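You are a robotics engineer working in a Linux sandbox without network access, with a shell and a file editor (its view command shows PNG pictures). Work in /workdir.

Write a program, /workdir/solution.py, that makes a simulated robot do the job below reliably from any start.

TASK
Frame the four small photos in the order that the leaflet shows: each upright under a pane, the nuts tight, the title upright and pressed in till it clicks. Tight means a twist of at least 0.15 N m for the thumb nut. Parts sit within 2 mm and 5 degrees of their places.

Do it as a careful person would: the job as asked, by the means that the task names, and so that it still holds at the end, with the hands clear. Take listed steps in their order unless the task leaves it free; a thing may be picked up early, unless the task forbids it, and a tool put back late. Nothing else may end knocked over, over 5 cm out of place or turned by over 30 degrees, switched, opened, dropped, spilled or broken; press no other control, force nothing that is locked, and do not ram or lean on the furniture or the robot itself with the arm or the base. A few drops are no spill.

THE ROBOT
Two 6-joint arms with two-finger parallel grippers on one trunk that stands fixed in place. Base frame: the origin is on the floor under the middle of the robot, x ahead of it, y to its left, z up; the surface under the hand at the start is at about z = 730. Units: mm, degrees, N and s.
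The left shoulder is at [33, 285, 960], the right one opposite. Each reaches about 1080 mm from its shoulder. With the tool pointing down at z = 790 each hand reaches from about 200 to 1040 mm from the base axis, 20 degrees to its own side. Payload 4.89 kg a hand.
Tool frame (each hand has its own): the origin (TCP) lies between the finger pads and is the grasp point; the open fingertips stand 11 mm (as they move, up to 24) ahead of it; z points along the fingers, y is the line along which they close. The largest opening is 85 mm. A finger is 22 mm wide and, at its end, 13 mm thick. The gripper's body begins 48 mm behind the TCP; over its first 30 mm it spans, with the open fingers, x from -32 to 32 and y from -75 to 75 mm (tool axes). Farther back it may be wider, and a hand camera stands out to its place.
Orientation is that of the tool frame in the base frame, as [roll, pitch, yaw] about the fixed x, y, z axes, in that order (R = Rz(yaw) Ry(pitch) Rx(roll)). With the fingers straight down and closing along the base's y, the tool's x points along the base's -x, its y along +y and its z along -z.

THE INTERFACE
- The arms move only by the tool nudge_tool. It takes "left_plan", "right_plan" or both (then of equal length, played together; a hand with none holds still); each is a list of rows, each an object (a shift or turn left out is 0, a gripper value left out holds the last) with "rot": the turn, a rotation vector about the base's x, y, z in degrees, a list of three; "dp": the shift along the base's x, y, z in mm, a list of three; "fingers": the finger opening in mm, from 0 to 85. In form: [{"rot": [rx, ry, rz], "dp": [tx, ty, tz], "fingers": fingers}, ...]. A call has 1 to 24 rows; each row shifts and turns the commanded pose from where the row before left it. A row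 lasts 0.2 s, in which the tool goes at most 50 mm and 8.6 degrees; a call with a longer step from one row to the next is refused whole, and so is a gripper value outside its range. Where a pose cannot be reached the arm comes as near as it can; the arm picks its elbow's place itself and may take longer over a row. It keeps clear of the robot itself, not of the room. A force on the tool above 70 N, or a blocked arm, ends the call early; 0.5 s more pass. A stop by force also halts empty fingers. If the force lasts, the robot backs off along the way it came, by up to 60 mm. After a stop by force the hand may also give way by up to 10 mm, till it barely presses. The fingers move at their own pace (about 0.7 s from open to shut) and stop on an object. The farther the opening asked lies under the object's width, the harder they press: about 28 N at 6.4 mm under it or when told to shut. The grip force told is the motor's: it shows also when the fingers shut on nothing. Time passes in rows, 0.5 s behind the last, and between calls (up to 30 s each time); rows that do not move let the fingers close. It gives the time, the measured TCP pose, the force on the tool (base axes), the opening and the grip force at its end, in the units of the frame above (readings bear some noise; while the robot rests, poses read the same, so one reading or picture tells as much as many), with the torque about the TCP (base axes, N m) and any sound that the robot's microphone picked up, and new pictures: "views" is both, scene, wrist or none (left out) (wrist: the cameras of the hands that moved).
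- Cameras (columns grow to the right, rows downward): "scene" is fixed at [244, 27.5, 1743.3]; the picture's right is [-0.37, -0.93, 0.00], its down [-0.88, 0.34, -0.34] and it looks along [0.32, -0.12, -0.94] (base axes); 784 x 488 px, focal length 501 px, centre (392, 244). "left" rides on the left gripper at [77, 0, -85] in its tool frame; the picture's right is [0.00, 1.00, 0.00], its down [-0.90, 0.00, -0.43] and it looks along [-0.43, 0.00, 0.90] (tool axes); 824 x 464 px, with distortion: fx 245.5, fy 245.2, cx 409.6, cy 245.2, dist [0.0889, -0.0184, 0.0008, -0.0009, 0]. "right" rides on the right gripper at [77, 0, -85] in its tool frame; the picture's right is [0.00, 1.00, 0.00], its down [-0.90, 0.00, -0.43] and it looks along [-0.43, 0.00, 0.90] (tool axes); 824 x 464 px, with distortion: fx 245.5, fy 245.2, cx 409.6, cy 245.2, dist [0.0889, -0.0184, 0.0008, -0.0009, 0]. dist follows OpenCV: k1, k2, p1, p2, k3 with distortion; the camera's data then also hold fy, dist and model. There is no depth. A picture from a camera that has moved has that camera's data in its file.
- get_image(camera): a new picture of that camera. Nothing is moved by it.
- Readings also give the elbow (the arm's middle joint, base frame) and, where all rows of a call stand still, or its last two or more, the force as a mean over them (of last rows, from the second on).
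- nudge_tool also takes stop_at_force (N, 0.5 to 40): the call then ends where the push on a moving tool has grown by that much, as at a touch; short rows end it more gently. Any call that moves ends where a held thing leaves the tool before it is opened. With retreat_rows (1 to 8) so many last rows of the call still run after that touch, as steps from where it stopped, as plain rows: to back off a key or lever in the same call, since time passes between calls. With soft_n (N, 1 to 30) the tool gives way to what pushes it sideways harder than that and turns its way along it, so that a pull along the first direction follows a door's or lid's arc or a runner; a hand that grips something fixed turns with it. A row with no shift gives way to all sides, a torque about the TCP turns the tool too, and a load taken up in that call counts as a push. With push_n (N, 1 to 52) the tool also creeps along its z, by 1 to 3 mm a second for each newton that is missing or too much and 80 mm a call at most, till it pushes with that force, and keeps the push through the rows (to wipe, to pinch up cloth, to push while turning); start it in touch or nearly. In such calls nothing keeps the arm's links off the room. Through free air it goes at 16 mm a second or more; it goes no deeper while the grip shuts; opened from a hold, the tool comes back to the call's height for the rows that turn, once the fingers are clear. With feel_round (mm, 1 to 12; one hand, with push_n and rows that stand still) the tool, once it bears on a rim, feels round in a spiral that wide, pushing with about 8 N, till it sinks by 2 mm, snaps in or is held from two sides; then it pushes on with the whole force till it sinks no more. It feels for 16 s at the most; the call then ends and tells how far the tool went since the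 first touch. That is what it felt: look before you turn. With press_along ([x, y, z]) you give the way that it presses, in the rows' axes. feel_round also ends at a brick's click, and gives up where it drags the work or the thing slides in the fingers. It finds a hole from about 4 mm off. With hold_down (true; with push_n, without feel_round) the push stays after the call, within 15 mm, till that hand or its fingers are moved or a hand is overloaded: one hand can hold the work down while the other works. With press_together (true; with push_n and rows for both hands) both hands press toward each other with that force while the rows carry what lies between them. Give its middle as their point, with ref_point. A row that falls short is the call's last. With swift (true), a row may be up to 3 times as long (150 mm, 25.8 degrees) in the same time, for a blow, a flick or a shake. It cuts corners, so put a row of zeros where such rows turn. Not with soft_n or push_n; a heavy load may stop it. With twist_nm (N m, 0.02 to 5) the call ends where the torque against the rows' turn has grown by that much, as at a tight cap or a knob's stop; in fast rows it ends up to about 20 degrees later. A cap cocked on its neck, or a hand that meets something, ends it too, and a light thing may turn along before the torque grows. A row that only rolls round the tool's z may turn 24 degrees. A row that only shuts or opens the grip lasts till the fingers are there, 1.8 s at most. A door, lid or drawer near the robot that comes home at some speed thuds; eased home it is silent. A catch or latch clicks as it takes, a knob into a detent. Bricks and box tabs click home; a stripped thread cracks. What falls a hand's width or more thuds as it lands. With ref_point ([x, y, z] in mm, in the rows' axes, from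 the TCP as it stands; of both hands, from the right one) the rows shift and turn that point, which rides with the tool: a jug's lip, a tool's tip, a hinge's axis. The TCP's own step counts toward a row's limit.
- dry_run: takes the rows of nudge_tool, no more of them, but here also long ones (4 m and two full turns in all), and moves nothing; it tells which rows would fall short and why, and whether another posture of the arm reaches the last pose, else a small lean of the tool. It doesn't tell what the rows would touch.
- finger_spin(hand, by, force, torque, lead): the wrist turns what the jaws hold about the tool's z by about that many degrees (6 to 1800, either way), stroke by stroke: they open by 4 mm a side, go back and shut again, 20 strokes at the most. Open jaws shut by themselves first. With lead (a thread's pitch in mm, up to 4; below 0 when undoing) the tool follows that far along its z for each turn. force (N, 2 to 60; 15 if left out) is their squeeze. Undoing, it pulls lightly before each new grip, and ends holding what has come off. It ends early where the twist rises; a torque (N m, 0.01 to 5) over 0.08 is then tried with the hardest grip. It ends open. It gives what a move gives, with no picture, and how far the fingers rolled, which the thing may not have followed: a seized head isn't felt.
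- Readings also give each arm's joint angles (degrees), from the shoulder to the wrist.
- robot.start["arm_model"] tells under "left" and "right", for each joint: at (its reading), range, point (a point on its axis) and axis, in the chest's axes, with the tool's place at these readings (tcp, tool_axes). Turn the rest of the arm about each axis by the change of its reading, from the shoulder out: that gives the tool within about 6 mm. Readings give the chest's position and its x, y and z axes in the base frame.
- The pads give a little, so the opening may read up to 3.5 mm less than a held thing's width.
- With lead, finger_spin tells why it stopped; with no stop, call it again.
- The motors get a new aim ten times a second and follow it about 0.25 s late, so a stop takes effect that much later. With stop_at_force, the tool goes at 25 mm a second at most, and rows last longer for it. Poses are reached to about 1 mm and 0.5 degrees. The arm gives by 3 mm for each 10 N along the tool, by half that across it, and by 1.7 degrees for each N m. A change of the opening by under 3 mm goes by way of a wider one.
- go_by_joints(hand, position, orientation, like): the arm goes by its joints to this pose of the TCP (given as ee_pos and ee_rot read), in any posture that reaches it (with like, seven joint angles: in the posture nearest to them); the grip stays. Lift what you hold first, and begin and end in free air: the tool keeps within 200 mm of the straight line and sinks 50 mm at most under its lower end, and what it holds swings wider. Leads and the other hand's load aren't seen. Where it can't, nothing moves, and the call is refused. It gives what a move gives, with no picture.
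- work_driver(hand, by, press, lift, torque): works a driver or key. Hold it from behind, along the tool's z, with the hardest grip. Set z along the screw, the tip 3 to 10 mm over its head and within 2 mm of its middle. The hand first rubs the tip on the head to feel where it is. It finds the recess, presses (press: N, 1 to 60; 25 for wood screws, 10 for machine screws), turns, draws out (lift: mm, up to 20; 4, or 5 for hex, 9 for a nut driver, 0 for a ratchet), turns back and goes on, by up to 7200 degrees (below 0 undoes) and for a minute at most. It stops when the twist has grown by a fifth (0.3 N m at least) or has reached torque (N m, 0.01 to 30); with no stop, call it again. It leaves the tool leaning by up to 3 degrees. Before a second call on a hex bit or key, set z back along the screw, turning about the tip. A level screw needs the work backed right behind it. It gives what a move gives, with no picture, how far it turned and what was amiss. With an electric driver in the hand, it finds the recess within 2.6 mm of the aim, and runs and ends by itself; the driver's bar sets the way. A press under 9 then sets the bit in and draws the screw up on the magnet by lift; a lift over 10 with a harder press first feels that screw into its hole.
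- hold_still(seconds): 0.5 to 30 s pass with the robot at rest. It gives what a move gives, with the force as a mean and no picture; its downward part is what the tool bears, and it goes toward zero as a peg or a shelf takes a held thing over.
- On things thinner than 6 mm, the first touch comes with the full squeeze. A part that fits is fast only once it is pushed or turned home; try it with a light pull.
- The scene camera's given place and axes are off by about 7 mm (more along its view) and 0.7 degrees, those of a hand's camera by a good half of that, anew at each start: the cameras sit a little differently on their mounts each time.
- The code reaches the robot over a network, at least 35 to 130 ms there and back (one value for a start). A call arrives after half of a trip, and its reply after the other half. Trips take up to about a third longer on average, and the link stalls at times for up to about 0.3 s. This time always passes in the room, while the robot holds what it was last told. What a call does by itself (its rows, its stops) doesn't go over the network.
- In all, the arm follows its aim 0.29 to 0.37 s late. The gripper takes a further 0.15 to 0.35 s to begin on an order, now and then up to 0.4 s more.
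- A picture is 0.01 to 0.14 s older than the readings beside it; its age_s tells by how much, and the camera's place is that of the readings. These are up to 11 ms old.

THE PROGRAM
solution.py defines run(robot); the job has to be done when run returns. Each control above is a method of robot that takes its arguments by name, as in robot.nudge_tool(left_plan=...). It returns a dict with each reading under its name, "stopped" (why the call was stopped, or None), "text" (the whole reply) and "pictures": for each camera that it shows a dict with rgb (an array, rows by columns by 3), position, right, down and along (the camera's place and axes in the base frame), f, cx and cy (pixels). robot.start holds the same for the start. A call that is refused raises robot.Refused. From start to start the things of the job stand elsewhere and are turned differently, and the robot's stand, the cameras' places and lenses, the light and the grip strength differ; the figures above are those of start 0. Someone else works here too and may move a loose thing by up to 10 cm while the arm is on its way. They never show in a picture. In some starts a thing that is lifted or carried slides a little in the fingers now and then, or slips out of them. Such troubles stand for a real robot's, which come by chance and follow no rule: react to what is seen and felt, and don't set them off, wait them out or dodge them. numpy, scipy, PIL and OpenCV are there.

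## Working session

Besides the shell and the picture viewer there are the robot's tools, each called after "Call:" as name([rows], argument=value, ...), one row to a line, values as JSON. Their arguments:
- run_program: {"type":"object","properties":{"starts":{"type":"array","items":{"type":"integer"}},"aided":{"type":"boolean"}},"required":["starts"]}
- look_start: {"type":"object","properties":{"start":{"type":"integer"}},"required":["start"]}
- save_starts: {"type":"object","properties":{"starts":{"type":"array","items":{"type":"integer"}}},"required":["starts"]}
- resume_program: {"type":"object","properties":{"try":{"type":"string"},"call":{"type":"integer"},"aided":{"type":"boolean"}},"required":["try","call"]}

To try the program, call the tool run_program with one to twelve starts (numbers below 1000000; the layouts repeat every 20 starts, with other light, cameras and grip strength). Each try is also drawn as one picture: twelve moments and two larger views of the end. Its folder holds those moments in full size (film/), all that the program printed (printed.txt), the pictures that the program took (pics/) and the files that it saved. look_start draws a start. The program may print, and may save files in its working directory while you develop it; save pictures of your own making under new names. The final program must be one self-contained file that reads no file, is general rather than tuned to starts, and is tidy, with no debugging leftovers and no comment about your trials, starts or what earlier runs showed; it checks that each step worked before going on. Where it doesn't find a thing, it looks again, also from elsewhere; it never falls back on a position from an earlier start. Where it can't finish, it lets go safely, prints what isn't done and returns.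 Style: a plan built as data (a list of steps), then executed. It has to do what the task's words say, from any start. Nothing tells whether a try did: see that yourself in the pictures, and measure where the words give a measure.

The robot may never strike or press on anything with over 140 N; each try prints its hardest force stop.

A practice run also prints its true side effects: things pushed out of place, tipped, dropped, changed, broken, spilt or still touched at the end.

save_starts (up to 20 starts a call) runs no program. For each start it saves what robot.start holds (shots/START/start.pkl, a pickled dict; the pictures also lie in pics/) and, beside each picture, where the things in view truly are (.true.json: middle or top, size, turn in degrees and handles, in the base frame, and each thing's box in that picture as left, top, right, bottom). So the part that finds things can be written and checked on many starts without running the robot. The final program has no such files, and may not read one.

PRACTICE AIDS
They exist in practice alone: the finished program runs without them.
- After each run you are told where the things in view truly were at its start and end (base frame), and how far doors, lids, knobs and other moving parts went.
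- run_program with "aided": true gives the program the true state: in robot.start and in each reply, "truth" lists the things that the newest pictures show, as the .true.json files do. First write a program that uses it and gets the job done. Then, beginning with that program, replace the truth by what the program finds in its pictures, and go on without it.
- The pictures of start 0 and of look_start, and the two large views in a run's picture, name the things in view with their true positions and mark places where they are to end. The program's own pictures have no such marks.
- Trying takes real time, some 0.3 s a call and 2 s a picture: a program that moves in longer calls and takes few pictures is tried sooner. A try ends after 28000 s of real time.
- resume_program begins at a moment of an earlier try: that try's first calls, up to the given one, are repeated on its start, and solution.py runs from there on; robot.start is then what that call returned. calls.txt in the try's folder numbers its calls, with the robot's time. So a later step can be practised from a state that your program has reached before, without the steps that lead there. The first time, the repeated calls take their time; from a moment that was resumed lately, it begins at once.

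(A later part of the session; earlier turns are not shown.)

```bash
cd /workdir/dev; sed -n 1,480p act.py
```

```text
# ---------------------------------------------------------------- an arm

GIVE = 0.5  # mm by which the commanded pose lies under the hand for each newton of push


class Mishap(Exception):
    """A step went otherwise than planned and has to be taken again."""


class Arm:
    def __init__(self, robot, name):
        self.robot, self.name = robot, name
        self.side = 1 if name == 'left' else -1
        self.axis = np.array([60, 420 * self.side])
        self.mount = MOUNT
        self.part = self.held = self.grasp = None
        self.clicked = False
        self.read(robot.start)
        self.take_aim()

    def read(self, reply):
        R = Rotation.from_euler('xyz', reply[self.name + '_ee_rot'], degrees=True).as_matrix()
        self.hand = pose(reply[self.name + '_ee_pos'], R) @ TURNED_OVER
        self.opening = reply[self.name + '_width']
        self.clicked |= bool(re.search('snap|click', str(reply.get('heard'))))
        return reply.get('stopped')

    def take_aim(self):
        """The commanded pose is not told: it is tracked as aim, a running mean of the poses reached."""
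        self.aim, self.arrivals = self.hand.copy(), 1

    def nudge(self, rows, **options):
        try:
            return self.read(self.robot.nudge_tool(**{self.name + '_plan': rows}, **options))
        except self.robot.Refused as refusal:
            raise Mishap(str(refusal)) from refusal

    def look(self):
        picture = self.robot.get_image(camera=self.name)['pictures'][self.name]
        return View(picture, self.hand @ TURNED_OVER, self.mount, self.opening)

    def joints(self, hand):
        """The angles of the first and the last joint at a pose."""
        x, y = hand[:2, 3] - self.axis
        first = np.degrees(np.arctan2(-self.side * y, x) - np.arcsin(134 / max(np.hypot(x, y), 134)))
        return first, wrap(first + self.side * yaw_of(hand))

    def spare_reach(self, hand):
        wrist = carry(hand, (0, 0, 242))
        reach = np.hypot(100 + np.sqrt(max(817 ** 2 - (wrist[2] - 960) ** 2, 0)), 134)
        return reach - norm(wrist[:2] - self.axis)

    def reaches(self, hand):
        return self.spare_reach(raised(hand, 40)) > 3 and abs(self.joints(hand)[1]) < 168

    def nearest(self, hand):
        """The pose drawn in, if need be, to where the arm reaches it."""
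        inward = self.axis - hand[:2, 3]
        pull = max(0, 5 - self.spare_reach(hand)) * inward / norm(inward)
        first, last = self.joints(pose(hand[:3, 3] + (*pull, 0), hand[:3, :3]))
        return shifted(hand, np.r_[pull, 0, 0, 0, self.side * (np.clip(last, -170, 170) - last)])

    def rows_to(self, goal, pace):
        """Rows along a straight line that turn the way that keeps the last joint within its range."""
        ends = []
        for T in self.aim, goal:
            first, last = self.joints(T)
            lean = Rotation.from_matrix(T[:3, :3] @ turn(0, 0, -yaw_of(T))).as_rotvec(degrees=True)
            ends.append(np.r_[T[:3, 3], lean[:2], self.side * (last - first)])
        change = ends[1] - ends[0]
        count = int(max(norm(change[:3]) / pace, norm(change[3:]) / 8)) + 1
        turns = [turn(*v[3:5], 0) @ turn(0, 0, v[5]) for v in np.linspace(*ends, count + 1)]
        return [{'dp': (change[:3] / count).tolist(),
                 'rot': Rotation.from_matrix(b @ a.T).as_rotvec(degrees=True).tolist()}
                for a, b in zip(turns, turns[1:])]

    def move(self, goal, pace=40, guard=None, opening=None):
        """Goes straight to goal. With a guard it stops at a touch of that force, and tells whether it did."""
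        rows = self.rows_to(goal, pace) + ([] if guard else [{'dp': [0, 0, 0]}])
        if opening is not None:
            rows[0]['fingers'] = opening
        options = {'stop_at_force': guard} if guard else {}
        for first in range(0, len(rows), 24):
            stopped = self.nudge(rows[first:first + 24], **options)
            if stopped and guard and 'as was asked' in stopped:
                line = goal[:3, 3] - self.aim[:3, 3]
                gone = line * ((self.hand - self.aim)[:3, 3] @ line) / (line @ line)
                self.aim = pose(self.aim[:3, 3] + gone, goal[:3, :3])
                return True
            if stopped:
                self.take_aim()
                raise Mishap(stopped)
        miss = (self.hand - goal)[:3, 3]
        if norm(miss) > 8:
            self.take_aim()
            raise Mishap('the arm fell short')
        self.arrivals += 1
        self.aim = pose(goal[:3, 3] + miss * (0 if guard else max(1 / self.arrivals, 0.2)), goal[:3, :3])
        return False

    def settle(self, goal, yaw_slack):
        """Goes to goal and takes up the play in the wrist. Gives the aim that holds the hand there."""
        aim = goal
        for _ in range(5):
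            self.move(aim)
            error = Rotation.from_matrix(goal[:3, :3] @ self.hand[:3, :3].T).as_rotvec(degrees=True)
            if abs(error[2]) < yaw_slack and norm(error[:2]) < 0.7:
                break
            aim = shifted(aim, np.r_[0, 0, 0, error])
        return pose(goal[:3, 3], self.aim[:3, :3])

    def fingers(self, opening):
        self.nudge([{'fingers': opening}])

    def push(self, force, feel=None):
        """Presses down with a force, feeling round for the way in if asked to."""
        stopped = self.nudge([{'dp': [0, 0, 0]}] * 3, push_n=force, **({'feel_round': feel} if feel else {}))
        self.take_aim()
        self.aim[2, 3] -= 0 if stopped else GIVE * force

    def spin(self, degrees, torque):
        """Screws on what is between the fingers. Gives why it stopped, if it did, and the thread's advance."""
        reply = self.robot.finger_spin(hand=self.name, by=degrees, lead=THREAD_PITCH, torque=torque)
        stopped = self.read(reply)
        self.take_aim()
        return stopped, reply.get('fingers rolled', 0) / 360 * THREAD_PITCH

    def drag(self, shift, force):
        """Slides the fingertips level while they press down."""
        count = int(norm(shift) / 2) + 1
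        self.nudge([{'dp': (shift / count).tolist()}] * count, push_n=force)
        self.take_aim()


# ---------------------------------------------------------------- parts and grips

# Where a part may be gripped: the place in its frame, the hand's turn, and its width there.
# It is mounted from the first of its grips; the others serve where it is hemmed in.
Grip = namedtuple('Grip', 'x y yaw width')
CARD_GRIPS = [Grip(x, 0, 0, 50) for x in (0, 12, -12, 24, -24)] + [Grip(0, y, 90, 72) for y in (0, 13, -13)]
GRIPS = {'photo': CARD_GRIPS, 'pane': CARD_GRIPS, 'front': [Grip(0, 0, 0, 30)], 'back': [Grip(-14, 0, 0, 21)],
         'title': [Grip(0, y, 90, 16) for y in (0, 20, -20)] + [Grip(0, 0, 0, 70)], 'nut': [Grip(0, 0, 0, 22)]}

# How far the fingertips should, and must at least, reach down a part's sides.
DEPTH = {'photo': (7, 2.5), 'pane': (4.5, 2.5), 'front': (8, 5), 'back': (6, 3), 'title': (4.5, 3), 'nut': (8, 5)}

SPARE_OPENINGS = (11, 5)
PITCH_RANGE = (-22, 35)
HAND_CORNERS = np.array([(x, y, z) for x, z, half in ((32, 48, 75), (-32, 48, 75), (-95, 70, 65))
                         for y in (-half, 0, half)], float)

# A way to take a part up: the hand's pose, the width gripped, the opening before that,
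# and whether the part can be mounted from it.
Grasp = namedtuple('Grasp', 'hand width opening direct cost')
Step = namedtuple('Step', 'action part base place')

THREAD_PITCH, THREAD_LENGTH = 1.0, 5.7
TIGHT = 0.15
TRIES = 10


class Part:
    """What is known of a part. Once mounted, it goes where its base goes."""

    def __init__(self, name):
        self.name = name
        self.kind = next(kind for kind in SIZE if kind in name)
        self.height = SIZE[self.kind][2]
        self.base = self.place = self.own_pose = self.felt_at = None
        self.lost = self.stale = True
        self.mounted = self.threaded = False
        self.layers = [0] * len(POCKETS)
        self.false_leads, self.failed_hands = [], []

    @property
    def goal(self):
        return self.base.pose @ self.place

    @property
    def pose(self):
        return self.goal if self.mounted else self.own_pose

    @pose.setter
    def pose(self, T):
        if self.mounted:
            self.base.pose = T @ inv(self.place)
        else:
            self.own_pose = T

    def mount(self):
        self.mounted, self.lost = True, False
        if self.kind in ('photo', 'pane'):
            self.base.layers[POCKETS.index(tuple(self.place[:2, 3]))] += 1

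    def half_height(self, T):
        x, y, z = np.abs(T[2, :3]) * SIZE[self.kind] / 2
        return z + (np.hypot(x, y) if self.kind == 'nut' else x + y)

    def hold(self, grip, pitch=0):
        """The hand's pose as seen from the place of a grip."""
        return pose(R=turn(0, pitch, 0)) @ pose((0, 0, tip(grip.width) - DEPTH[self.kind][0] + self.height / 2))

    def turns(self):
        return range(0, 360, 15 if self.kind == 'nut' else 180)

    def alike(self, T):
        """The poses that are as good as T."""
        return [T @ flat(0, 0, 0, a) for a in self.turns()] if self.kind in ('nut', 'pane') else [T]


def grid(xs, ys, z=0):
    return np.array([(x, y, z) for x in xs for y in ys], float)


def footprint(part, margin=0):
    """Points, in a part's frame, all over its underside."""
    points = grid(*(np.linspace(-0.5, 0.5, 25) * (side + 2 * margin) for side in SIZE[part.kind][:2]), -part.height / 2)
    return points[norm(points[:, :2], axis=1) < 11 + margin] if part.kind == 'nut' else points


def fingertips(width, opening, margin):
    """Points, in the hand's frame, over all that the fingertips sweep as they close on a width."""
    across = np.linspace(width / 2 - 1, opening / 2 + 13 + margin, 6)
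    return grid(np.linspace(-11 - margin, 11 + margin, 7), np.r_[across, -across], -tip(width))


def pitch_cost(pitch):
    """Leaning the hand is awkward, the more so toward the side of its camera."""
    return pitch ** 2 / (50 if pitch > 0 else 20)


# ---------------------------------------------------------------- the job

class Job:
    def __init__(self, robot, plan):
        self.arms = [Arm(robot, 'left'), Arm(robot, 'right')]
        self.parts = {step.part: Part(step.part) for step in plan if step.part}
        for step in plan:
            if step.base:
                self.parts[step.part].base, self.parts[step.part].place = self.parts[step.base], pose(step.place)
        self.front, self.back = self.parts['front'], self.parts['back']
        self.tray = flat(650, 0, 740)

    # ------------------------------------------------------------ getting about

    def clear_height(self, arm):
        """The hand's height at which its fingers and its load pass over the studs."""
        below = 25
        if arm.part is not None:
            load = arm.aim @ arm.held
            below = max(below, arm.aim[2, 3] - load[2, 3] + arm.part.half_height(load))
        return self.tray[2, 3] + 46 + below

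    def rise(self, arm, opening=None):
        lift = self.clear_height(arm) - arm.aim[2, 3]
        if lift > 3:
            arm.move(arm.nearest(raised(arm.aim, lift)), pace=20)
        if opening is not None and abs(arm.opening - opening) > 3:
            arm.fingers(opening)

    def park(self, arm):
        home = flat(450, 520 * arm.side, 1000)
        if apart(arm.aim, home) > 20:
            self.rise(arm)
            arm.move(arm.nearest(raised(arm.aim, max(0, 900 - arm.aim[2, 3]))))
            arm.move(home)

    def travel(self, arm, hand, opening=None):
        """Takes the hand over everything to above a pose, with the other arm out of the way."""
        self.park(self.arms[arm is self.arms[0]])
        self.rise(arm)
        arm.move(arm.nearest(raised(hand, max(0, self.clear_height(arm) - hand[2, 3]))), opening=opening)

    def nearer_arm(self, T):
        return max(self.arms, key=lambda arm: arm.spare_reach(levelled(T)))

    def overlook(self, arm, x, y, yaw=0, height=240):
        """A wide view of the place x, y on the parts board."""
        self.travel(arm, self.tray @ flat(min(x + 20, 200), y, height, yaw), opening=85)
        return arm.look()

    def ground(self, points, but):
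        """The height of whatever is known to lie under each point, one part aside."""
        layers = [heights(points, self.tray, TRAY_RELIEF)]
        for part in self.parts.values():
            T = part.pose
            if part is not but and not part.lost and inside(points, T[:2, 3], [norm(SIZE[part.kind])] * 2).any():
                layers.append(heights(points, raised(T, part.half_height(T) - part.height / 2), RELIEF[part.kind]))
        return np.max(layers, 0)

    def headroom(self, T, points, but):
        """How far points given in the frame T keep above the ground."""
        points = carry(T, points)
        return (points[:, 2] - self.ground(points, but)).min()

    # ------------------------------------------------------------ finding things

    def unclutter(self, view, part):
        """Hides what would pass for the part: any edges for a faint pane, the title's brass for a nut."""
        for other in self.parts.values():
            if other is part or other.lost:
                continue
            if part.kind == 'pane' and not other.mounted:
                view.hide_edges(other.kind, other.pose)
            if part.kind == 'nut' and other.kind == 'title':
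                view.hide_part(other.kind, other.pose)
        return view

    def sightings(self, views, part, leans=((0, 0),)):
        """Where pictures of one place may show a part, as pairs of a rating and a pose."""
        found, tried = [], []
        height = self.tray[2, 3] + part.height / 2 + (10 if part.kind in ('photo', 'pane', 'front') else 0)
        for view in views:
            if part.kind not in view.candidates:
                view.candidates[part.kind] = candidates(view, part, (*view.tool[:2, 3], height), (230, 300))
            for rough, score in view.candidates[part.kind]:
                if part.kind in ('nut', 'title'):
                    rough = self.landed(view, part, rough)
                if any(apart(rough, T) < 5 and abs(wrap(yaw_of(rough) - yaw_of(T))) < 7 for T in tried):
                    continue
                tried.append(rough)
                for lean in leans:
                    T = rough @ pose(R=turn(*lean, 0))
                    T, quality = (rough, score) if part.kind == 'nut' else self.appraise(views, part, T)
                    if quality > 0.55 and self.plausible(view, part, T):
                        astray = max(0, *(np.abs(carry(inv(self.tray), T[:3, 3])[:2]) - np.divide(TRAY_SIZE, 2) - 20))
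                        astray += 0 if part.pose is None else apart(T, part.pose) / 5
                        found.append((quality - astray / 200, T))
        return found

    def landed(self, view, part, T):
        """T slid along the line of sight to where the part would rest on what lies there."""
        eye = view.camera[:3, 3]
        line = eye + np.outer(np.linspace(0.7, 1.2, 120), T[:3, 3] - eye)
        return pose(line[np.argmax(line[:, 2] - part.height / 2 < self.ground(line, part))], T[:3, :3])

    def appraise(self, views, part, rough):
        """Fits a part to a rough pose, either way round, and rates the likeness from 0 to 1."""
        tilt = 12 if len(views) > 1 and part.kind != 'back' else 0.01
        T, agreement, in_sight = fit(views, part, rough, (20, 20, 5, tilt, tilt, 9))
        if agreement < 0.5:
            return T, 0.0
        T, likeness = self.upright(views, part, T)
        if part.kind == 'title':
            likeness = 0.75 + 0.25 * likeness
        return T, agreement * min(1, in_sight / (0.4 if part.kind == 'pane' else 0.7)) * likeness

    def upright(self, views, part, T):
        """The pose turned to match the part's face, and how well the face matches."""
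        if part.kind == 'pane':
            loose = [name for name in PHOTOS if not self.parts[name].mounted]
            return T, float(all(photo_likeness(views[-1], U, name) < 0.8 for name in loose for U in (T, T @ HALF_TURN)))
        if part.kind == 'photo':
            rates = [(max(photo_likeness(v, U, part.name) for v in views) - 0.7) / 0.17 for U in (T, T @ HALF_TURN)]
        elif part.kind == 'title':
            rates = [max(title_likeness(v, U) for v in views) / 0.75 for U in (T, T @ HALF_TURN)]
        else:
            return T, 1.0
        return T if rates[0] >= rates[1] else T @ HALF_TURN, min(1, max(rates))

    def plausible(self, view, part, T):
        """Not a drawing on the leaflet, not a thing of another job, and not a part known already."""
        x, y, _ = carry(inv(self.tray), T[:3, 3])
        if part is not self.front and not (-260 < x < 330 and abs(y) < TRAY_SIZE[1] / 2 + 100):
            return False
        if part.kind == 'pane' and T[2, 3] < self.ground(T[None, :3, 3], part)[0] - 9:
            return False
        if part is not self.front and x > TRAY_SIZE[0] / 2 + 20:
            around = view.rectify(T, np.array(SIZE[part.kind][:2]) / 2 + 15, 2.0)[0]
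            if np.median(yellowness(around)) < np.median(yellowness(view.rgb[:280:8, ::8])) - 0.15:
                return False
        for other in self.parts.values():
            if other is part or other.lost or other.kind in ('front', 'back'):
                continue
            covered = inside(carry(inv(other.pose), T[:3, 3]), 0, SIZE[other.kind])
            if covered and part.pose is None and not other.mounted:
                return False
            if other.kind == part.kind and apart(T, other.pose) < 15 and (part.kind == 'nut' or not other.mounted):
                return False
        return sum(apart(T, lead) < 12 for lead in part.false_leads + part.failed_hands[1:]) < 2

    def search(self, part):
        """Looks for a part round its last place, and then all over the table."""
        spots = [(x, y, 240) for y in (0, 250, -250) for x in (-50, 190)]
        if part.pose is not None:
            x, y, _ = carry(inv(self.tray), part.pose[:3, 3])
            spots.sort(key=lambda s: np.hypot(s[0] - x, s[1] - y))
            spots = [(x, y, 140)] * (part.kind not in ('front', 'back')) + [(x, y, 240)] + spots
        for yaw in 0, 40:
            for x, y, height in spots:
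                arm = self.nearer_arm(self.tray @ flat(x, y, 0))
                views = [self.unclutter(self.overlook(arm, x, y + side, yaw, height), part) for side in (-40, 40)]
                found = self.sightings(views, part)
                if not found and part.kind in ('photo', 'pane', 'title'):
                    found = self.sightings(views, part, ((30, 0), (-30, 0), (0, 22), (0, -22)))
                if found or part.felt_at is not None:
                    part.pose = max(found, key=lambda f: f[0])[1] if found else part.felt_at
                    part.lost = False
                    return
            part.false_leads, part.failed_hands = [], part.failed_hands[-1:]
        raise Mishap(f'the {part.name} is nowhere to be seen')

    def inspect(self, arm, part, yaw):
        """Measures a part from close by, in two views. Tells whether it is there."""
        if part.pose is part.felt_at:
            return True
        big = part.kind in ('front', 'back')
        above = flat(*part.pose[:3, 3], yaw)
        aside = np.sign(carry(inv(above), (*arm.axis, 0))[1])
        views = []
        for offset in [(15, 40 * aside, 130), (15, 0, 100)] if big else [(5, 50 * aside, 80), (0, 0, 55)]:
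            self.travel(arm, above @ pose(offset), opening=85)
            views.append(self.unclutter(arm.look(), part))
        if part.kind == 'nut':
            near = [T for T, score in candidates(views[1], part, part.pose[:3, 3], (40, 40))
                    if score > 0.5 and apart(T, part.pose) < 16]
            T, agreement, in_sight = fit_nut(views, part, near[0] if near else part.pose)
        else:
            fits = [fit(views, part, raised(part.pose, dz), LEVEL if part is self.back else ANYHOW, (12, 7, 4, 2.5))
                    for dz in (0, -8, 8)]
            T, agreement, in_sight = max(fits, key=lambda f: f[1])
        T, likeness = self.upright(views, part, T)
        if agreement < (0.55 if part.kind in ('photo', 'pane') else 0.62) or in_sight < 0.35 or likeness < 0.6:
            part.false_leads.append(part.pose)
            part.lost = True
            return False
        if part.kind == 'nut' and tilt_of(T) > 75:
            way = np.degrees(np.arctan2(T[1, 2], T[0, 2]))
            T = flat(*T[:3, 3], wrap(way, 180) + 180) @ pose(R=turn(0, 90, 0))
        part.pose = self.grounded(views, part, T)
        return True

    def grounded(self, views, part, T):
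        """A part that lies nearly level at the height of its support is fitted as lying on it."""
        if tilt_of(T) > {'nut': 10, 'front': 1.5}.get(part.kind, 4):
            return T
        z = self.ground(carry(T, footprint(part, -3)), part).max() + part.height / 2
        if part.mounted or part is self.back:
            z = part.goal[2, 3] if part.mounted else self.tray[2, 3] + part.height / 2
        z = z if abs(z - T[2, 3]) < 3 else T[2, 3]
        return fit(views, part, flat(*T[:2, 3], z, yaw_of(T)), LYING, (4, 2.5))[0]

    def locate(self, part):
        for _ in range(6):
            if part.lost:
                self.search(part)
            if self.inspect(self.nearer_arm(part.pose), part, 0):
                part.stale = False
                return
        raise Mishap(f'the {part.name} could not be made out')

    def track(self, view, base):
        """Follows small shifts of the back or the front in a close view; after a large one it counts as lost."""
        T, agreement, _ = fit([view], base, base.pose)
        spot = pose(carry(inv(T), view.tool[:3, 3]) * (1, 1, 0))
        shift = (T @ spot - base.pose @ spot)[:3, 3]
        if agreement < 0.4 or norm(shift) > 4 or abs(wrap(yaw_of(T) - yaw_of(base.pose))) > 1.5:
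            base.lost = True
        elif agreement > 0.55:
            base.pose = shifted(base.pose, np.r_[shift * min(1, 0.4 + norm(shift) / 3), 0, 0, 0])

    # ------------------------------------------------------------ the survey

    def learn_camera(self, arm):
        """Works out how the arm's camera sits on its hand, from views of the front."""
        s, front = arm.side, self.front
        F = flat(*front.pose[:3, 3])
        self.travel(arm, F @ flat(50, 230 * s, 225), opening=85)
        views = [arm.look()]
        for offset, yaw, lean in (((-20, 70 * s, 128), 0, (0, 0)), ((0, 0, 120), 70 * s, (0, 10)),
                                  ((5, -80 * s, 106), -20 * s, (15 * s, 15)), ((0, 0, 120), -110 * s, (0, 10))):
            self.travel(arm, F @ flat(*offset, yaw) @ pose(R=turn(*lean, 0)))
            views.append(arm.look())
        first = arm is self.arms[0]
        mount, T, agreement = calibrate(views, front, front.pose, 99 if first else 0.1)
        if agreement < 0.8:
            front.lost = True
            raise Mishap('the views of the front do not agree')
```

```bash
cd /workdir/dev; sed -n 480,961p act.py
```

```text
            raise Mishap('the views of the front do not agree')
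        if first:
            top = self.feel_height(arm, raised(T, 5))
            mount, T, _ = calibrate(views, front, raised(T, top - 5 - T[2, 3]), 0.1)
            self.tray = (T if abs(yaw_of(T)) < 90 else T @ HALF_TURN) @ pose(TRAY_FROM_FRONT)
        arm.mount, front.pose = mount, T
        return views[0]

    def touch(self, arm, T):
        """Sets the shut fingertips on the surface near T."""
        hand = flat(*T[:2, 3], T[2, 3] + tip(0))
        self.travel(arm, hand, opening=0)
        arm.move(raised(hand, 8), pace=4, guard=3) or arm.move(raised(hand, -8), pace=0.8, guard=3)

    def feel_height(self, arm, T):
        self.touch(arm, T)
        height = arm.hand[2, 3] - tip(0)
        self.rise(arm, 85)
        return height

    def feel_for(self, pane):
        """Feels in the pockets near a pane's last place, where it is hard to see. Tells whether it is home."""
        if self.back.stale:
            self.locate(self.back)
        floors = [self.back.pose @ pose((*pocket, 1 + 4 * count)) for pocket, count in zip(POCKETS, self.back.layers)]
        for floor in sorted(floors, key=lambda floor: apart(floor, pane.pose)):
            if apart(floor, pane.pose) < 70:
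                excess = self.feel_height(self.nearer_arm(floor), raised(floor, 4)) - floor[2, 3]
                if excess > 2:
                    pane.pose = pane.felt_at = raised(floor, pane.height / 2)
                    pane.lost = True
                    return apart(floor, pane.goal) < 1 and excess < pane.height + 1.1
        return False

    def survey(self, _):
        views = []
        for arm in self.arms:
            if self.front.lost:
                self.search(self.front)
            views += [self.learn_camera(arm), self.overlook(arm, 190, 250 * arm.side)]
        for part in sorted(self.parts.values(), key=lambda part: part.kind == 'nut'):
            found = part.lost and [f for view in views for f in self.sightings([self.unclutter(view, part)], part)]
            if found:
                part.pose, part.lost = max(found, key=lambda f: f[0])[1], False

    # ------------------------------------------------------------ choosing grips and ways

    def grasps(self, arm, part):
        """The ways in which an arm can take a part up."""
        T, leaning = part.pose, tilt_of(part.pose) > 4
        if part.kind == 'nut' and not leaning:
            T = flat(*T[:3, 3])
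        for grip, yaw in product(GRIPS[part.kind], part.turns()):
            G = T @ flat(grip.x, grip.y, 0, grip.yaw + yaw)
            plumb, roll = np.degrees([np.arctan2(G[2, 0], G[2, 2]), np.arcsin(G[2, 1])])
            if abs(roll) > (12 if part.kind == 'nut' else 30):
                continue
            leans = {0, np.clip(-plumb, *PITCH_RANGE), -7, -14, -21, 12, 24} if leaning else (0, -7, -14, -21)
            skews = (0, np.clip(roll, -17, 17)) if abs(roll) > 2 and part.kind != 'nut' else (0,)
            for lean, skew in product(leans, skews):
                pitch = plumb + lean
                hand = G @ pose((0, 0, -grip.width / 2 * abs(np.radians(skew))), turn(-skew, 0, 0)) @ part.hold(grip, pitch)
                grasp = self.fit_fingers(arm, part, hand, grip.width)
                if grasp:
                    direct = grip is GRIPS[part.kind][0] and max(abs(pitch), abs(skew)) < 2
                    cost = pitch_cost(lean) + pitch_cost(pitch) + abs(skew) / 2 + abs(grip.x + grip.y) / 3
                    yield grasp._replace(direct=direct and not (leaning and part.kind == 'nut'), cost=grasp.cost + cost)
                    if not leaning:
                        break

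    def fit_fingers(self, arm, part, hand, width):
        """A grasp with the fingers as deep as the ground lets them go, or None."""
        if not arm.reaches(hand) or self.headroom(hand, HAND_CORNERS, part) < 10:
            return None
        wanted, least = DEPTH[part.kind]
        for opening in np.add(width, SPARE_OPENINGS):
            short, short_with_margin = (max(0, 0.4 - self.headroom(hand, fingertips(width, opening, margin), part))
                                        for margin in (1.2, 5))
            if wanted - short >= least:
                cost = 10 * short + 3 * min(short_with_margin, 10) + 200 / (opening - width)
                cost += abs(yaw_of(hand)) / 10 + apart(arm.aim, hand) / 100
                cost += 70 * sum(apart(hand, T) < 8 and tilt_of(inv(T) @ hand) < 4 for T in part.failed_hands)
                return Grasp(hand @ pose((0, 0, short)), width, float(opening), False, cost)

    def placing(self, arm, part, held, goal):
        """The best hand pose that brings a part held in this way to its goal, or None."""
        hands = [T @ inv(held) for T in part.alike(goal)]
        hands = [hand for hand in hands if tilt_of(hand) < 4.5 and arm.reaches(hand)]
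        return min(hands, key=lambda hand: abs(yaw_of(hand)), default=None)

    def route(self, part, goal):
        """The cheapest arm and grasp to take a part toward its goal; the grasp has no hand if there is none."""
        options = [(self.nearer_arm(part.pose), Grasp(None, 0, 0, False, 9999))]
        for arm in self.arms:
            for grasp in self.grasps(arm, part):
                there = self.placing(arm, part, inv(grasp.hand) @ part.pose, goal) if grasp.direct else None
                onward = 100 if there is None else abs(yaw_of(there)) / 8 + max(0, 20 - arm.spare_reach(there)) / 4
                options.append((arm, grasp._replace(cost=grasp.cost + onward)))
        return min(options, key=lambda option: option[1].cost)

    def resting_place(self, arm):
        """Where to set a held part down so that either hand can take it up afresh."""
        part = arm.part
        if part is self.back:
            return flat(*(arm.hand @ arm.held)[:2, 3], self.tray[2, 3] + 9, yaw_of(arm.hand @ arm.held))
        if part is self.front:
            spots = [self.tray @ inv(pose(TRAY_FROM_FRONT)) @ flat(0, 0, 0, a) for a in (0, 180)]
        elif part.kind in ('photo', 'pane'):
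            spots = [self.front.pose @ flat(7, y, 7, a) for y in (0, 72, -72) for a in (0, 180)]
        else:
            spots = [self.tray @ flat(x, y, part.height / 2, a)
                     for x in (-95, -60) for y in (0, 135, -135) for a in range(0, 360, 30)]
        pitch = -np.degrees(np.arctan2(arm.held[0, 2], arm.held[2, 2]))
        overturn = pose(R=turn(0, np.clip(pitch, *PITCH_RANGE) - pitch, 0))
        grip = GRIPS[part.kind][0]
        holds = [flat(0, 0, 0, grip.yaw + yaw) @ part.hold(grip) for yaw in (0, 180)]
        options = []
        for spot in spots:
            hand = spot @ inv(arm.held)
            hand = hand @ pose(arm.held[:3, 3]) @ overturn @ pose(-arm.held[:3, 3])
            if arm.reaches(hand):
                onward = any(other.reaches(spot @ hold) and self.placing(other, part, inv(hold), part.goal) is not None
                             for other in self.arms for hold in holds)
                crowded = self.headroom(spot, footprint(part, 20), part) < -1.5
                cost = 300 * crowded + 100 * (not onward) + abs(yaw_of(hand)) / 10 + apart(spot, part.goal) / 100
                options.append((cost, hand @ arm.held))
        if not options:
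            raise Mishap(f'there is no place for the {part.name}')
        return min(options, key=lambda option: option[0])[1]

    # ------------------------------------------------------------ taking up and setting down

    def holding(self, arm):
        return arm.part is not None and -5 < arm.opening - arm.grasp.width < 4

    def check_hold(self, arm):
        if not self.holding(arm):
            raise Mishap(f'the {arm.part.name} is not in the fingers')

    def draw_out(self, part, goal):
        """Slides a hemmed-in part, under the shut fingertips, to where it can be gripped."""
        T, options = part.pose, []
        sunk = min(0, self.headroom(T, footprint(part, -1), part))
        for way in range(0, 360, 30):
            for distance in 5, 10, 16, 24, 34:
                shift = turn(0, 0, way)[:, 0] * distance
                part.pose = shifted(T, np.r_[shift, 0, 0, 0])
                if self.headroom(part.pose, footprint(part, -1), part) < sunk - 2:
                    break
                options.append((self.route(part, goal)[1].cost - distance / 100, shift))
        part.pose = T
        if not options:
            raise Mishap(f'there is no way to grip the {part.name}')
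        shift = min(options, key=lambda option: option[0])[1]
        arm = self.nearer_arm(T)
        self.touch(arm, shifted(T, np.r_[5 * shift[:2] / norm(shift), part.half_height(T), 0, 0, 0]))
        if arm.hand[2, 3] - tip(0) > T[2, 3] + part.half_height(T) + 2:
            raise Mishap(f'the fingertips do not get down to the {part.name}')
        arm.drag(shift, 2)
        self.rise(arm, 85)
        part.pose = shifted(T, np.r_[shift, 0, 0, 0])
        self.locate(self.front if self.front.mounted else part)

    def take(self, part, goal):
        """Closes the fingers on a part. Gives the arm that holds it."""
        for _ in range(6):
            if part.lost:
                self.search(part)
            arm, grasp = self.route(part, goal)
            if self.inspect(arm, part, 0 if grasp.hand is None else yaw_of(grasp.hand)):
                chosen, grasp = self.route(part, goal)
                if grasp.hand is None:
                    self.draw_out(part, goal)
                elif chosen is arm:
                    break
        else:
            raise Mishap(f'the {part.name} could not be taken up')
        hand, part.felt_at = grasp.hand, None
        part.failed_hands.append(hand)
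        self.travel(arm, hand)
        arm.fingers(grasp.opening)
        if arm.move(raised(hand, 10), pace=5, guard=6) or arm.move(hand, pace=2, guard=5):
            if arm.hand[2, 3] - hand[2, 3] > 2:
                raise Mishap(f'the fingers met something beside the {part.name}')
            arm.move(raised(arm.aim, 2))
        elif part.kind in ('pane', 'title'):
            for _ in range(4):
                if abs(arm.hand[2, 3] - hand[2, 3]) > 0.5:
                    arm.move(raised(hand, 1))
                    arm.move(hand)
        arm.fingers(grasp.width - 10)
        planned, found = inv(hand) @ part.pose, inv(arm.hand) @ part.pose
        pitch = np.degrees(np.arctan2(found[0, 2], found[2, 2]))
        yaw = 0 if part.kind == 'nut' else round(yaw_of(planned) / 90) * 90
        arm.part, arm.grasp = part, grasp
        arm.held = pose((found[0, 3], 0, found[2, 3]), turn(0, pitch, 0) @ turn(0, 0, yaw))
        self.check_hold(arm)
        part.failed_hands.pop()
        return arm

    def lift(self, arm):
        """Lifts the held part; a card with an end under something is first slid out."""
        part = arm.part
        if part.kind in ('photo', 'pane'):
            ways = [turn(0, 0, way)[:, 0] for way in range(0, 360, 30)]
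            for shift in [np.zeros(3)] + [way * distance for distance in range(6, 60, 6) for way in ways]:
                if self.headroom(part.pose @ pose(shift), footprint(part, -3), part) > -part.height - 2:
                    if shift.any():
                        shift = part.pose[:3, :3] @ shift * (1 + 6 / norm(shift))
                        arm.move(shifted(arm.aim, np.r_[shift + (0, 0, 1), 0, 0, 0]), pace=2, guard=6)
                    break
        arm.move(raised(arm.aim, 6), pace=3)
        self.rise(arm)
        self.check_hold(arm)

    def check_seat(self, arm, view):
        """Measures how the held part sits in the fingers. Tells whether that is fit for mounting it."""
        part = arm.part
        freedom = (9, 9, 3, 2, 12, 3) if part.kind != 'nut' else (9, 9, 1, 12, 12, 12)
        free, agreement, _ = fit([view], part, arm.hand @ arm.held, freedom, (10, 5, 2.5))
        if agreement < 0.55:
            return True
        change = inv(arm.hand) @ free
        if tilt_of(inv(arm.held) @ change) > (9 if part.kind == 'nut' else 3.5) or norm((change - arm.held)[:3, 3]) > 3.5:
            arm.held = change
            return False
        change = inv(arm.hand) @ fit([view], part, arm.hand @ arm.held, LYING, (5, 2.5))[0]
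        if part is self.front:
            arm.held = change
        elif abs(change[0, 3] - arm.held[0, 3]) > 1:
            arm.held[0, 3] = change[0, 3]
        return True

    def let_go(self, arm):
        arm.part.pose = arm.hand @ arm.held
        arm.fingers(min(arm.grasp.width + 7, arm.grasp.opening))
        arm.part = None
        self.rise(arm)

    def set_down(self, arm, spot):
        part = arm.part
        hand = spot @ inv(arm.held)
        self.swing(arm, hand)
        self.check_hold(arm)
        early = part.half_height(spot) - part.height / 2 + 12
        arm.move(raised(hand, early), pace=5, guard=5) or arm.move(raised(hand, -4), pace=1, guard=3)
        self.let_go(arm)
        part.pose = flat(*part.pose[:2, 3], spot[2, 3], yaw_of(part.pose))

    def swing(self, arm, hand):
        """Carries the held part to above a hand pose; the long front is turned where it was taken up."""
        if arm.part is self.front and abs(wrap(yaw_of(hand) - yaw_of(arm.aim))) > 20:
            self.travel(arm, arm.aim)
            self.travel(arm, self.tray @ pose((-95, 0, 0)) @ pose(R=inv(self.tray)[:3, :3] @ hand[:3, :3]))
        self.travel(arm, hand)

    def recover(self):
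        """Empties the hands after a mishap."""
        for arm in self.arms:
            part = arm.part
            if self.holding(arm):
                try:
                    self.rise(arm)
                    self.set_down(arm, self.resting_place(arm))
                except Mishap as mishap:
                    print(f'While setting the {part.name} down: {mishap}')
            if arm.part is not None:
                self.let_go(arm)
                part.pose = flat(*part.pose[:2, 3], self.tray[2, 3] + part.height / 2, yaw_of(part.pose))
                part.lost = True
            self.rise(arm)

    def covers_back(self):
        outline_on_back = carry(inv(self.back.pose) @ self.front.pose, footprint(self.front))
        return inside(outline_on_back, 0, SIZE['back']).any()

    def fetch(self, part):
        """Brings a part to above its place, by way of a resting place where one grip will not do.
        Gives the arm and the hand pose in which the part would be home; a nut on its thread is only gripped."""
        base = part.base
        for _ in range(5):
            covering = part is self.front and self.covers_back()
            if (base.lost or base.stale) and not covering:
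                self.locate(base)
                self.bring_in_reach()
            arm = self.take(part, part.goal)
            if part.threaded and apart(part.pose, part.goal) < 6:
                return arm, None
            self.lift(arm)
            hand = self.placing(arm, part, arm.held, part.goal) if arm.grasp.direct and not covering else None
            if hand is not None:
                self.swing(arm, hand)
                self.check_hold(arm)
                view = arm.look()
                seated = self.check_seat(arm, view)
                if part is not self.front:
                    view.hide_part(part.kind, arm.hand @ arm.held)
                    self.track(view, base)
                hand = self.placing(arm, part, arm.held, part.goal)
                if seated and not base.lost and hand is not None:
                    return arm, hand
            self.set_down(arm, self.resting_place(arm))
        raise Mishap(f'the {part.name} could not be brought to its place')

    def choose(self, part):
        """Panes are alike and so are nuts: the name goes to the loose one that is handiest."""
        if part.kind in ('pane', 'nut'):
            loose = [p for p in self.parts.values() if p.kind == part.kind and not p.mounted]
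            best = min(loose, key=lambda p: 9000 if p.lost else self.route(p, part.goal)[1].cost)
            part.pose, part.lost, best.pose, best.lost = best.pose, best.lost, part.pose, part.lost

    def lower(self, arm, hand, entry, force, feel, slack):
        """Lowers the held part into its place, feeling for the way in if it stops on the rim."""
        aim = arm.settle(raised(hand, entry + 3), {'front': 0.15, 'title': 0.3}.get(arm.part.kind, 0.5))
        touched = arm.move(raised(aim, -entry - 9), pace=1, guard=force)
        self.check_hold(arm)
        if arm.hand[2, 3] - hand[2, 3] > slack:
            arm.push(force + 2, feel)
            self.check_hold(arm)
        if not touched or arm.hand[2, 3] - hand[2, 3] > slack:
            raise Mishap(f'the {arm.part.name} does not go in')

    def confirm(self, arm, part):
        """Looks whether a part that has been let go sits in its place."""
        self.travel(arm, raised(arm.aim, 30), opening=85)
        view = arm.look()
        if part is not self.front:
            self.track(view, part.base)
        if part.base.lost:
            self.locate(part.base)
        T, agreement, _ = fit([view], part, part.goal, LYING, (5, 2.5))
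        T, likeness = self.upright([view], part, T)
        turned = 0 if part.kind == 'nut' else abs(wrap(yaw_of(T) - yaw_of(part.goal)))
        if agreement < 0.5 or likeness < 0.5 or apart(T, part.goal) > 2 or turned > 3:
            raise Mishap(f'the {part.name} is not seen in its place')
        return T

    # ------------------------------------------------------------ the steps

    def bring_in_reach(self, back=None):
        """Moves the back board, as little as will do, till one arm or the other reaches every place on it."""
        def spare(T):
            places = [T @ flat(x, y, 80) for x, y in (*STUDS, *POCKETS, SLOT)]
            return min(max(arm.spare_reach(place) for arm in self.arms) for place in places)

        if back is not None:
            self.locate(back)
        back = self.back
        if self.front.mounted or spare(back.pose) > 6:
            return
        border = grid(np.linspace(-71, 71, 25), np.linspace(-166, 166, 56), -7)
        options = []
        for x, y, a in product(range(-96, 1, 4), range(-40, 41, 5), range(-16, 17, 2)):
            spot = shifted(back.pose, np.array([x, y, 0, 0, 0, a]))
            if (margin := spare(spot)) > 7:
                options.append((np.hypot(x, y) + abs(a) + 3 * max(0, 18 - margin), spot))
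        options.sort(key=lambda option: option[0])
        spot = next((spot for _, spot in options if self.headroom(spot, border, back) > 0), None)
        if spot is None:
            raise Mishap('there is no room to bring the back board within reach')
        arm = self.take(back, spot)
        self.lift(arm)
        self.set_down(arm, spot)
        self.locate(back)
        if spare(back.pose) < 6:
            raise Mishap('the back board is still out of reach')

    def lay_photo(self, photo):
        arm, hand = self.fetch(photo)
        self.lower(arm, hand, entry=11, force=5, feel=3, slack=2.5)
        self.let_go(arm)
        self.confirm(arm, photo)
        photo.mount()

    def lay_pane(self, pane):
        if not (pane.lost and pane.pose is not None and self.feel_for(pane)):
            arm, hand = self.fetch(pane)
            self.lower(arm, hand, entry=4, force=5, feel=3, slack=1.5)
            self.let_go(arm)
            if not self.feel_for(pane):
                raise Mishap(f'the {pane.name} does not lie in its pocket')
        pane.mount()

    def lay_front(self, front):
        self.back.stale = True
        self.locate(front)
        astray = inv(front.goal) @ front.pose
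        if norm(astray[:3, 3]) > 4 or tilt_of(astray) > 1.5 or abs(yaw_of(astray)) > 3:
            arm, hand = self.fetch(front)
            self.lower(arm, hand, entry=19, force=7, feel=3, slack=1.5)
            self.let_go(arm)
            front.pose = self.confirm(arm, front)
        self.back.pose = front.pose @ inv(front.place)
        front.mount()

    def screw_nut(self, nut):
        arm, hand = self.fetch(nut)
        if hand is not None:
            self.lower(arm, raised(hand, THREAD_LENGTH), entry=3.3, force=4, feel=2, slack=1.2)
        nut.pose, nut.threaded, arm.part = arm.hand @ arm.held, True, None
        ahead = nut.pose[2, 3] - nut.goal[2, 3]
        for _ in range(4):
            stopped, advance = arm.spin(1800, 0.25)
            if stopped:
                break
            ahead = max(ahead - advance, 0.7)
            arm.move(flat(*arm.aim[:2, 3], nut.goal[2, 3] + ahead - arm.held[2, 3], yaw_of(arm.aim)))
        self.locate(self.front)
        gap = self.feel_height(arm, raised(nut.goal, 9)) - nut.goal[2, 3] - nut.height / 2
        nut.pose, nut.threaded = raised(nut.goal, gap), gap < THREAD_LENGTH - 1
        twist = re.search(r'([\d.]+) N m', stopped or '')
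        if gap > 1.2 or not ('torque asked' in (stopped or '') or twist and float(twist[1]) > 1.15 * TIGHT):
            raise Mishap(f'the {nut.name} is not tight')
        self.confirm(arm, nut)
        nut.mount()

    def press_title(self, title):
        """Presses the title in while holding it and, where that is not enough, with the fingertips."""
        for arm in self.arms:
            arm.clicked = False
        arm, hand = self.fetch(title)
        self.lower(arm, hand, entry=5, force=4, feel=2, slack=4)
        if not arm.clicked:
            arm.push(10, 2)
        self.check_hold(arm)
        self.let_go(arm)
        self.confirm(arm, title)
        for y, force in (0, 15), (-20, 20), (20, 20), (0, 35):
            if not arm.clicked:
                self.touch(arm, title.goal @ pose((0, y, title.height / 2)))
                arm.push(force)
                self.rise(arm)
        if not arm.clicked:
            raise Mishap('the title does not click in')
        title.mount()

    def perform(self, step):
        """Takes a step, and takes it again after a mishap. Tells whether it is done."""
        part = self.parts.get(step.part)
        for attempt in range(TRIES):
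            try:
                self.recover()
                if step.base and attempt:
                    part.base.stale = True
                elif step.base:
                    self.choose(part)
                step.action(self, part)
                return True
            except Mishap as mishap:
                print(f'{step.part or "survey"}: {mishap}')
        return False

    def withdraw(self):
        for _ in range(3):
            try:
                self.recover()
                for arm in self.arms:
                    self.park(arm)
                return
            except Mishap as mishap:
                print(f'While withdrawing: {mishap}')


def make_plan():
    """The leaflet's steps: what is done, with which part, on which other, and where its middle ends."""
    return [Step(Job.survey, None, None, None),
            Step(Job.bring_in_reach, 'back', None, None),
            *[Step(Job.lay_photo, name, 'back', (*pocket, 3)) for name, pocket in zip(PHOTOS, POCKETS)],
            *[Step(Job.lay_pane, f'pane {i}', 'back', (*pocket, 7)) for i, pocket in enumerate(POCKETS, 1)],
            Step(Job.lay_front, 'front', 'back', (0, 0, 14)),
            *[Step(Job.screw_nut, f'nut {i}', 'front', (*stud, 10)) for i, stud in enumerate(STUDS, 1)],
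            Step(Job.press_title, 'title', 'front', (*SLOT, 6))]


def run(robot):
    plan = make_plan()
    job = Job(robot, plan)
    for index, step in enumerate(plan):
        if not job.perform(step):
            print('Not done:', ', '.join(later.part for later in plan[index:] if later.part))
            break
    job.withdraw()
```

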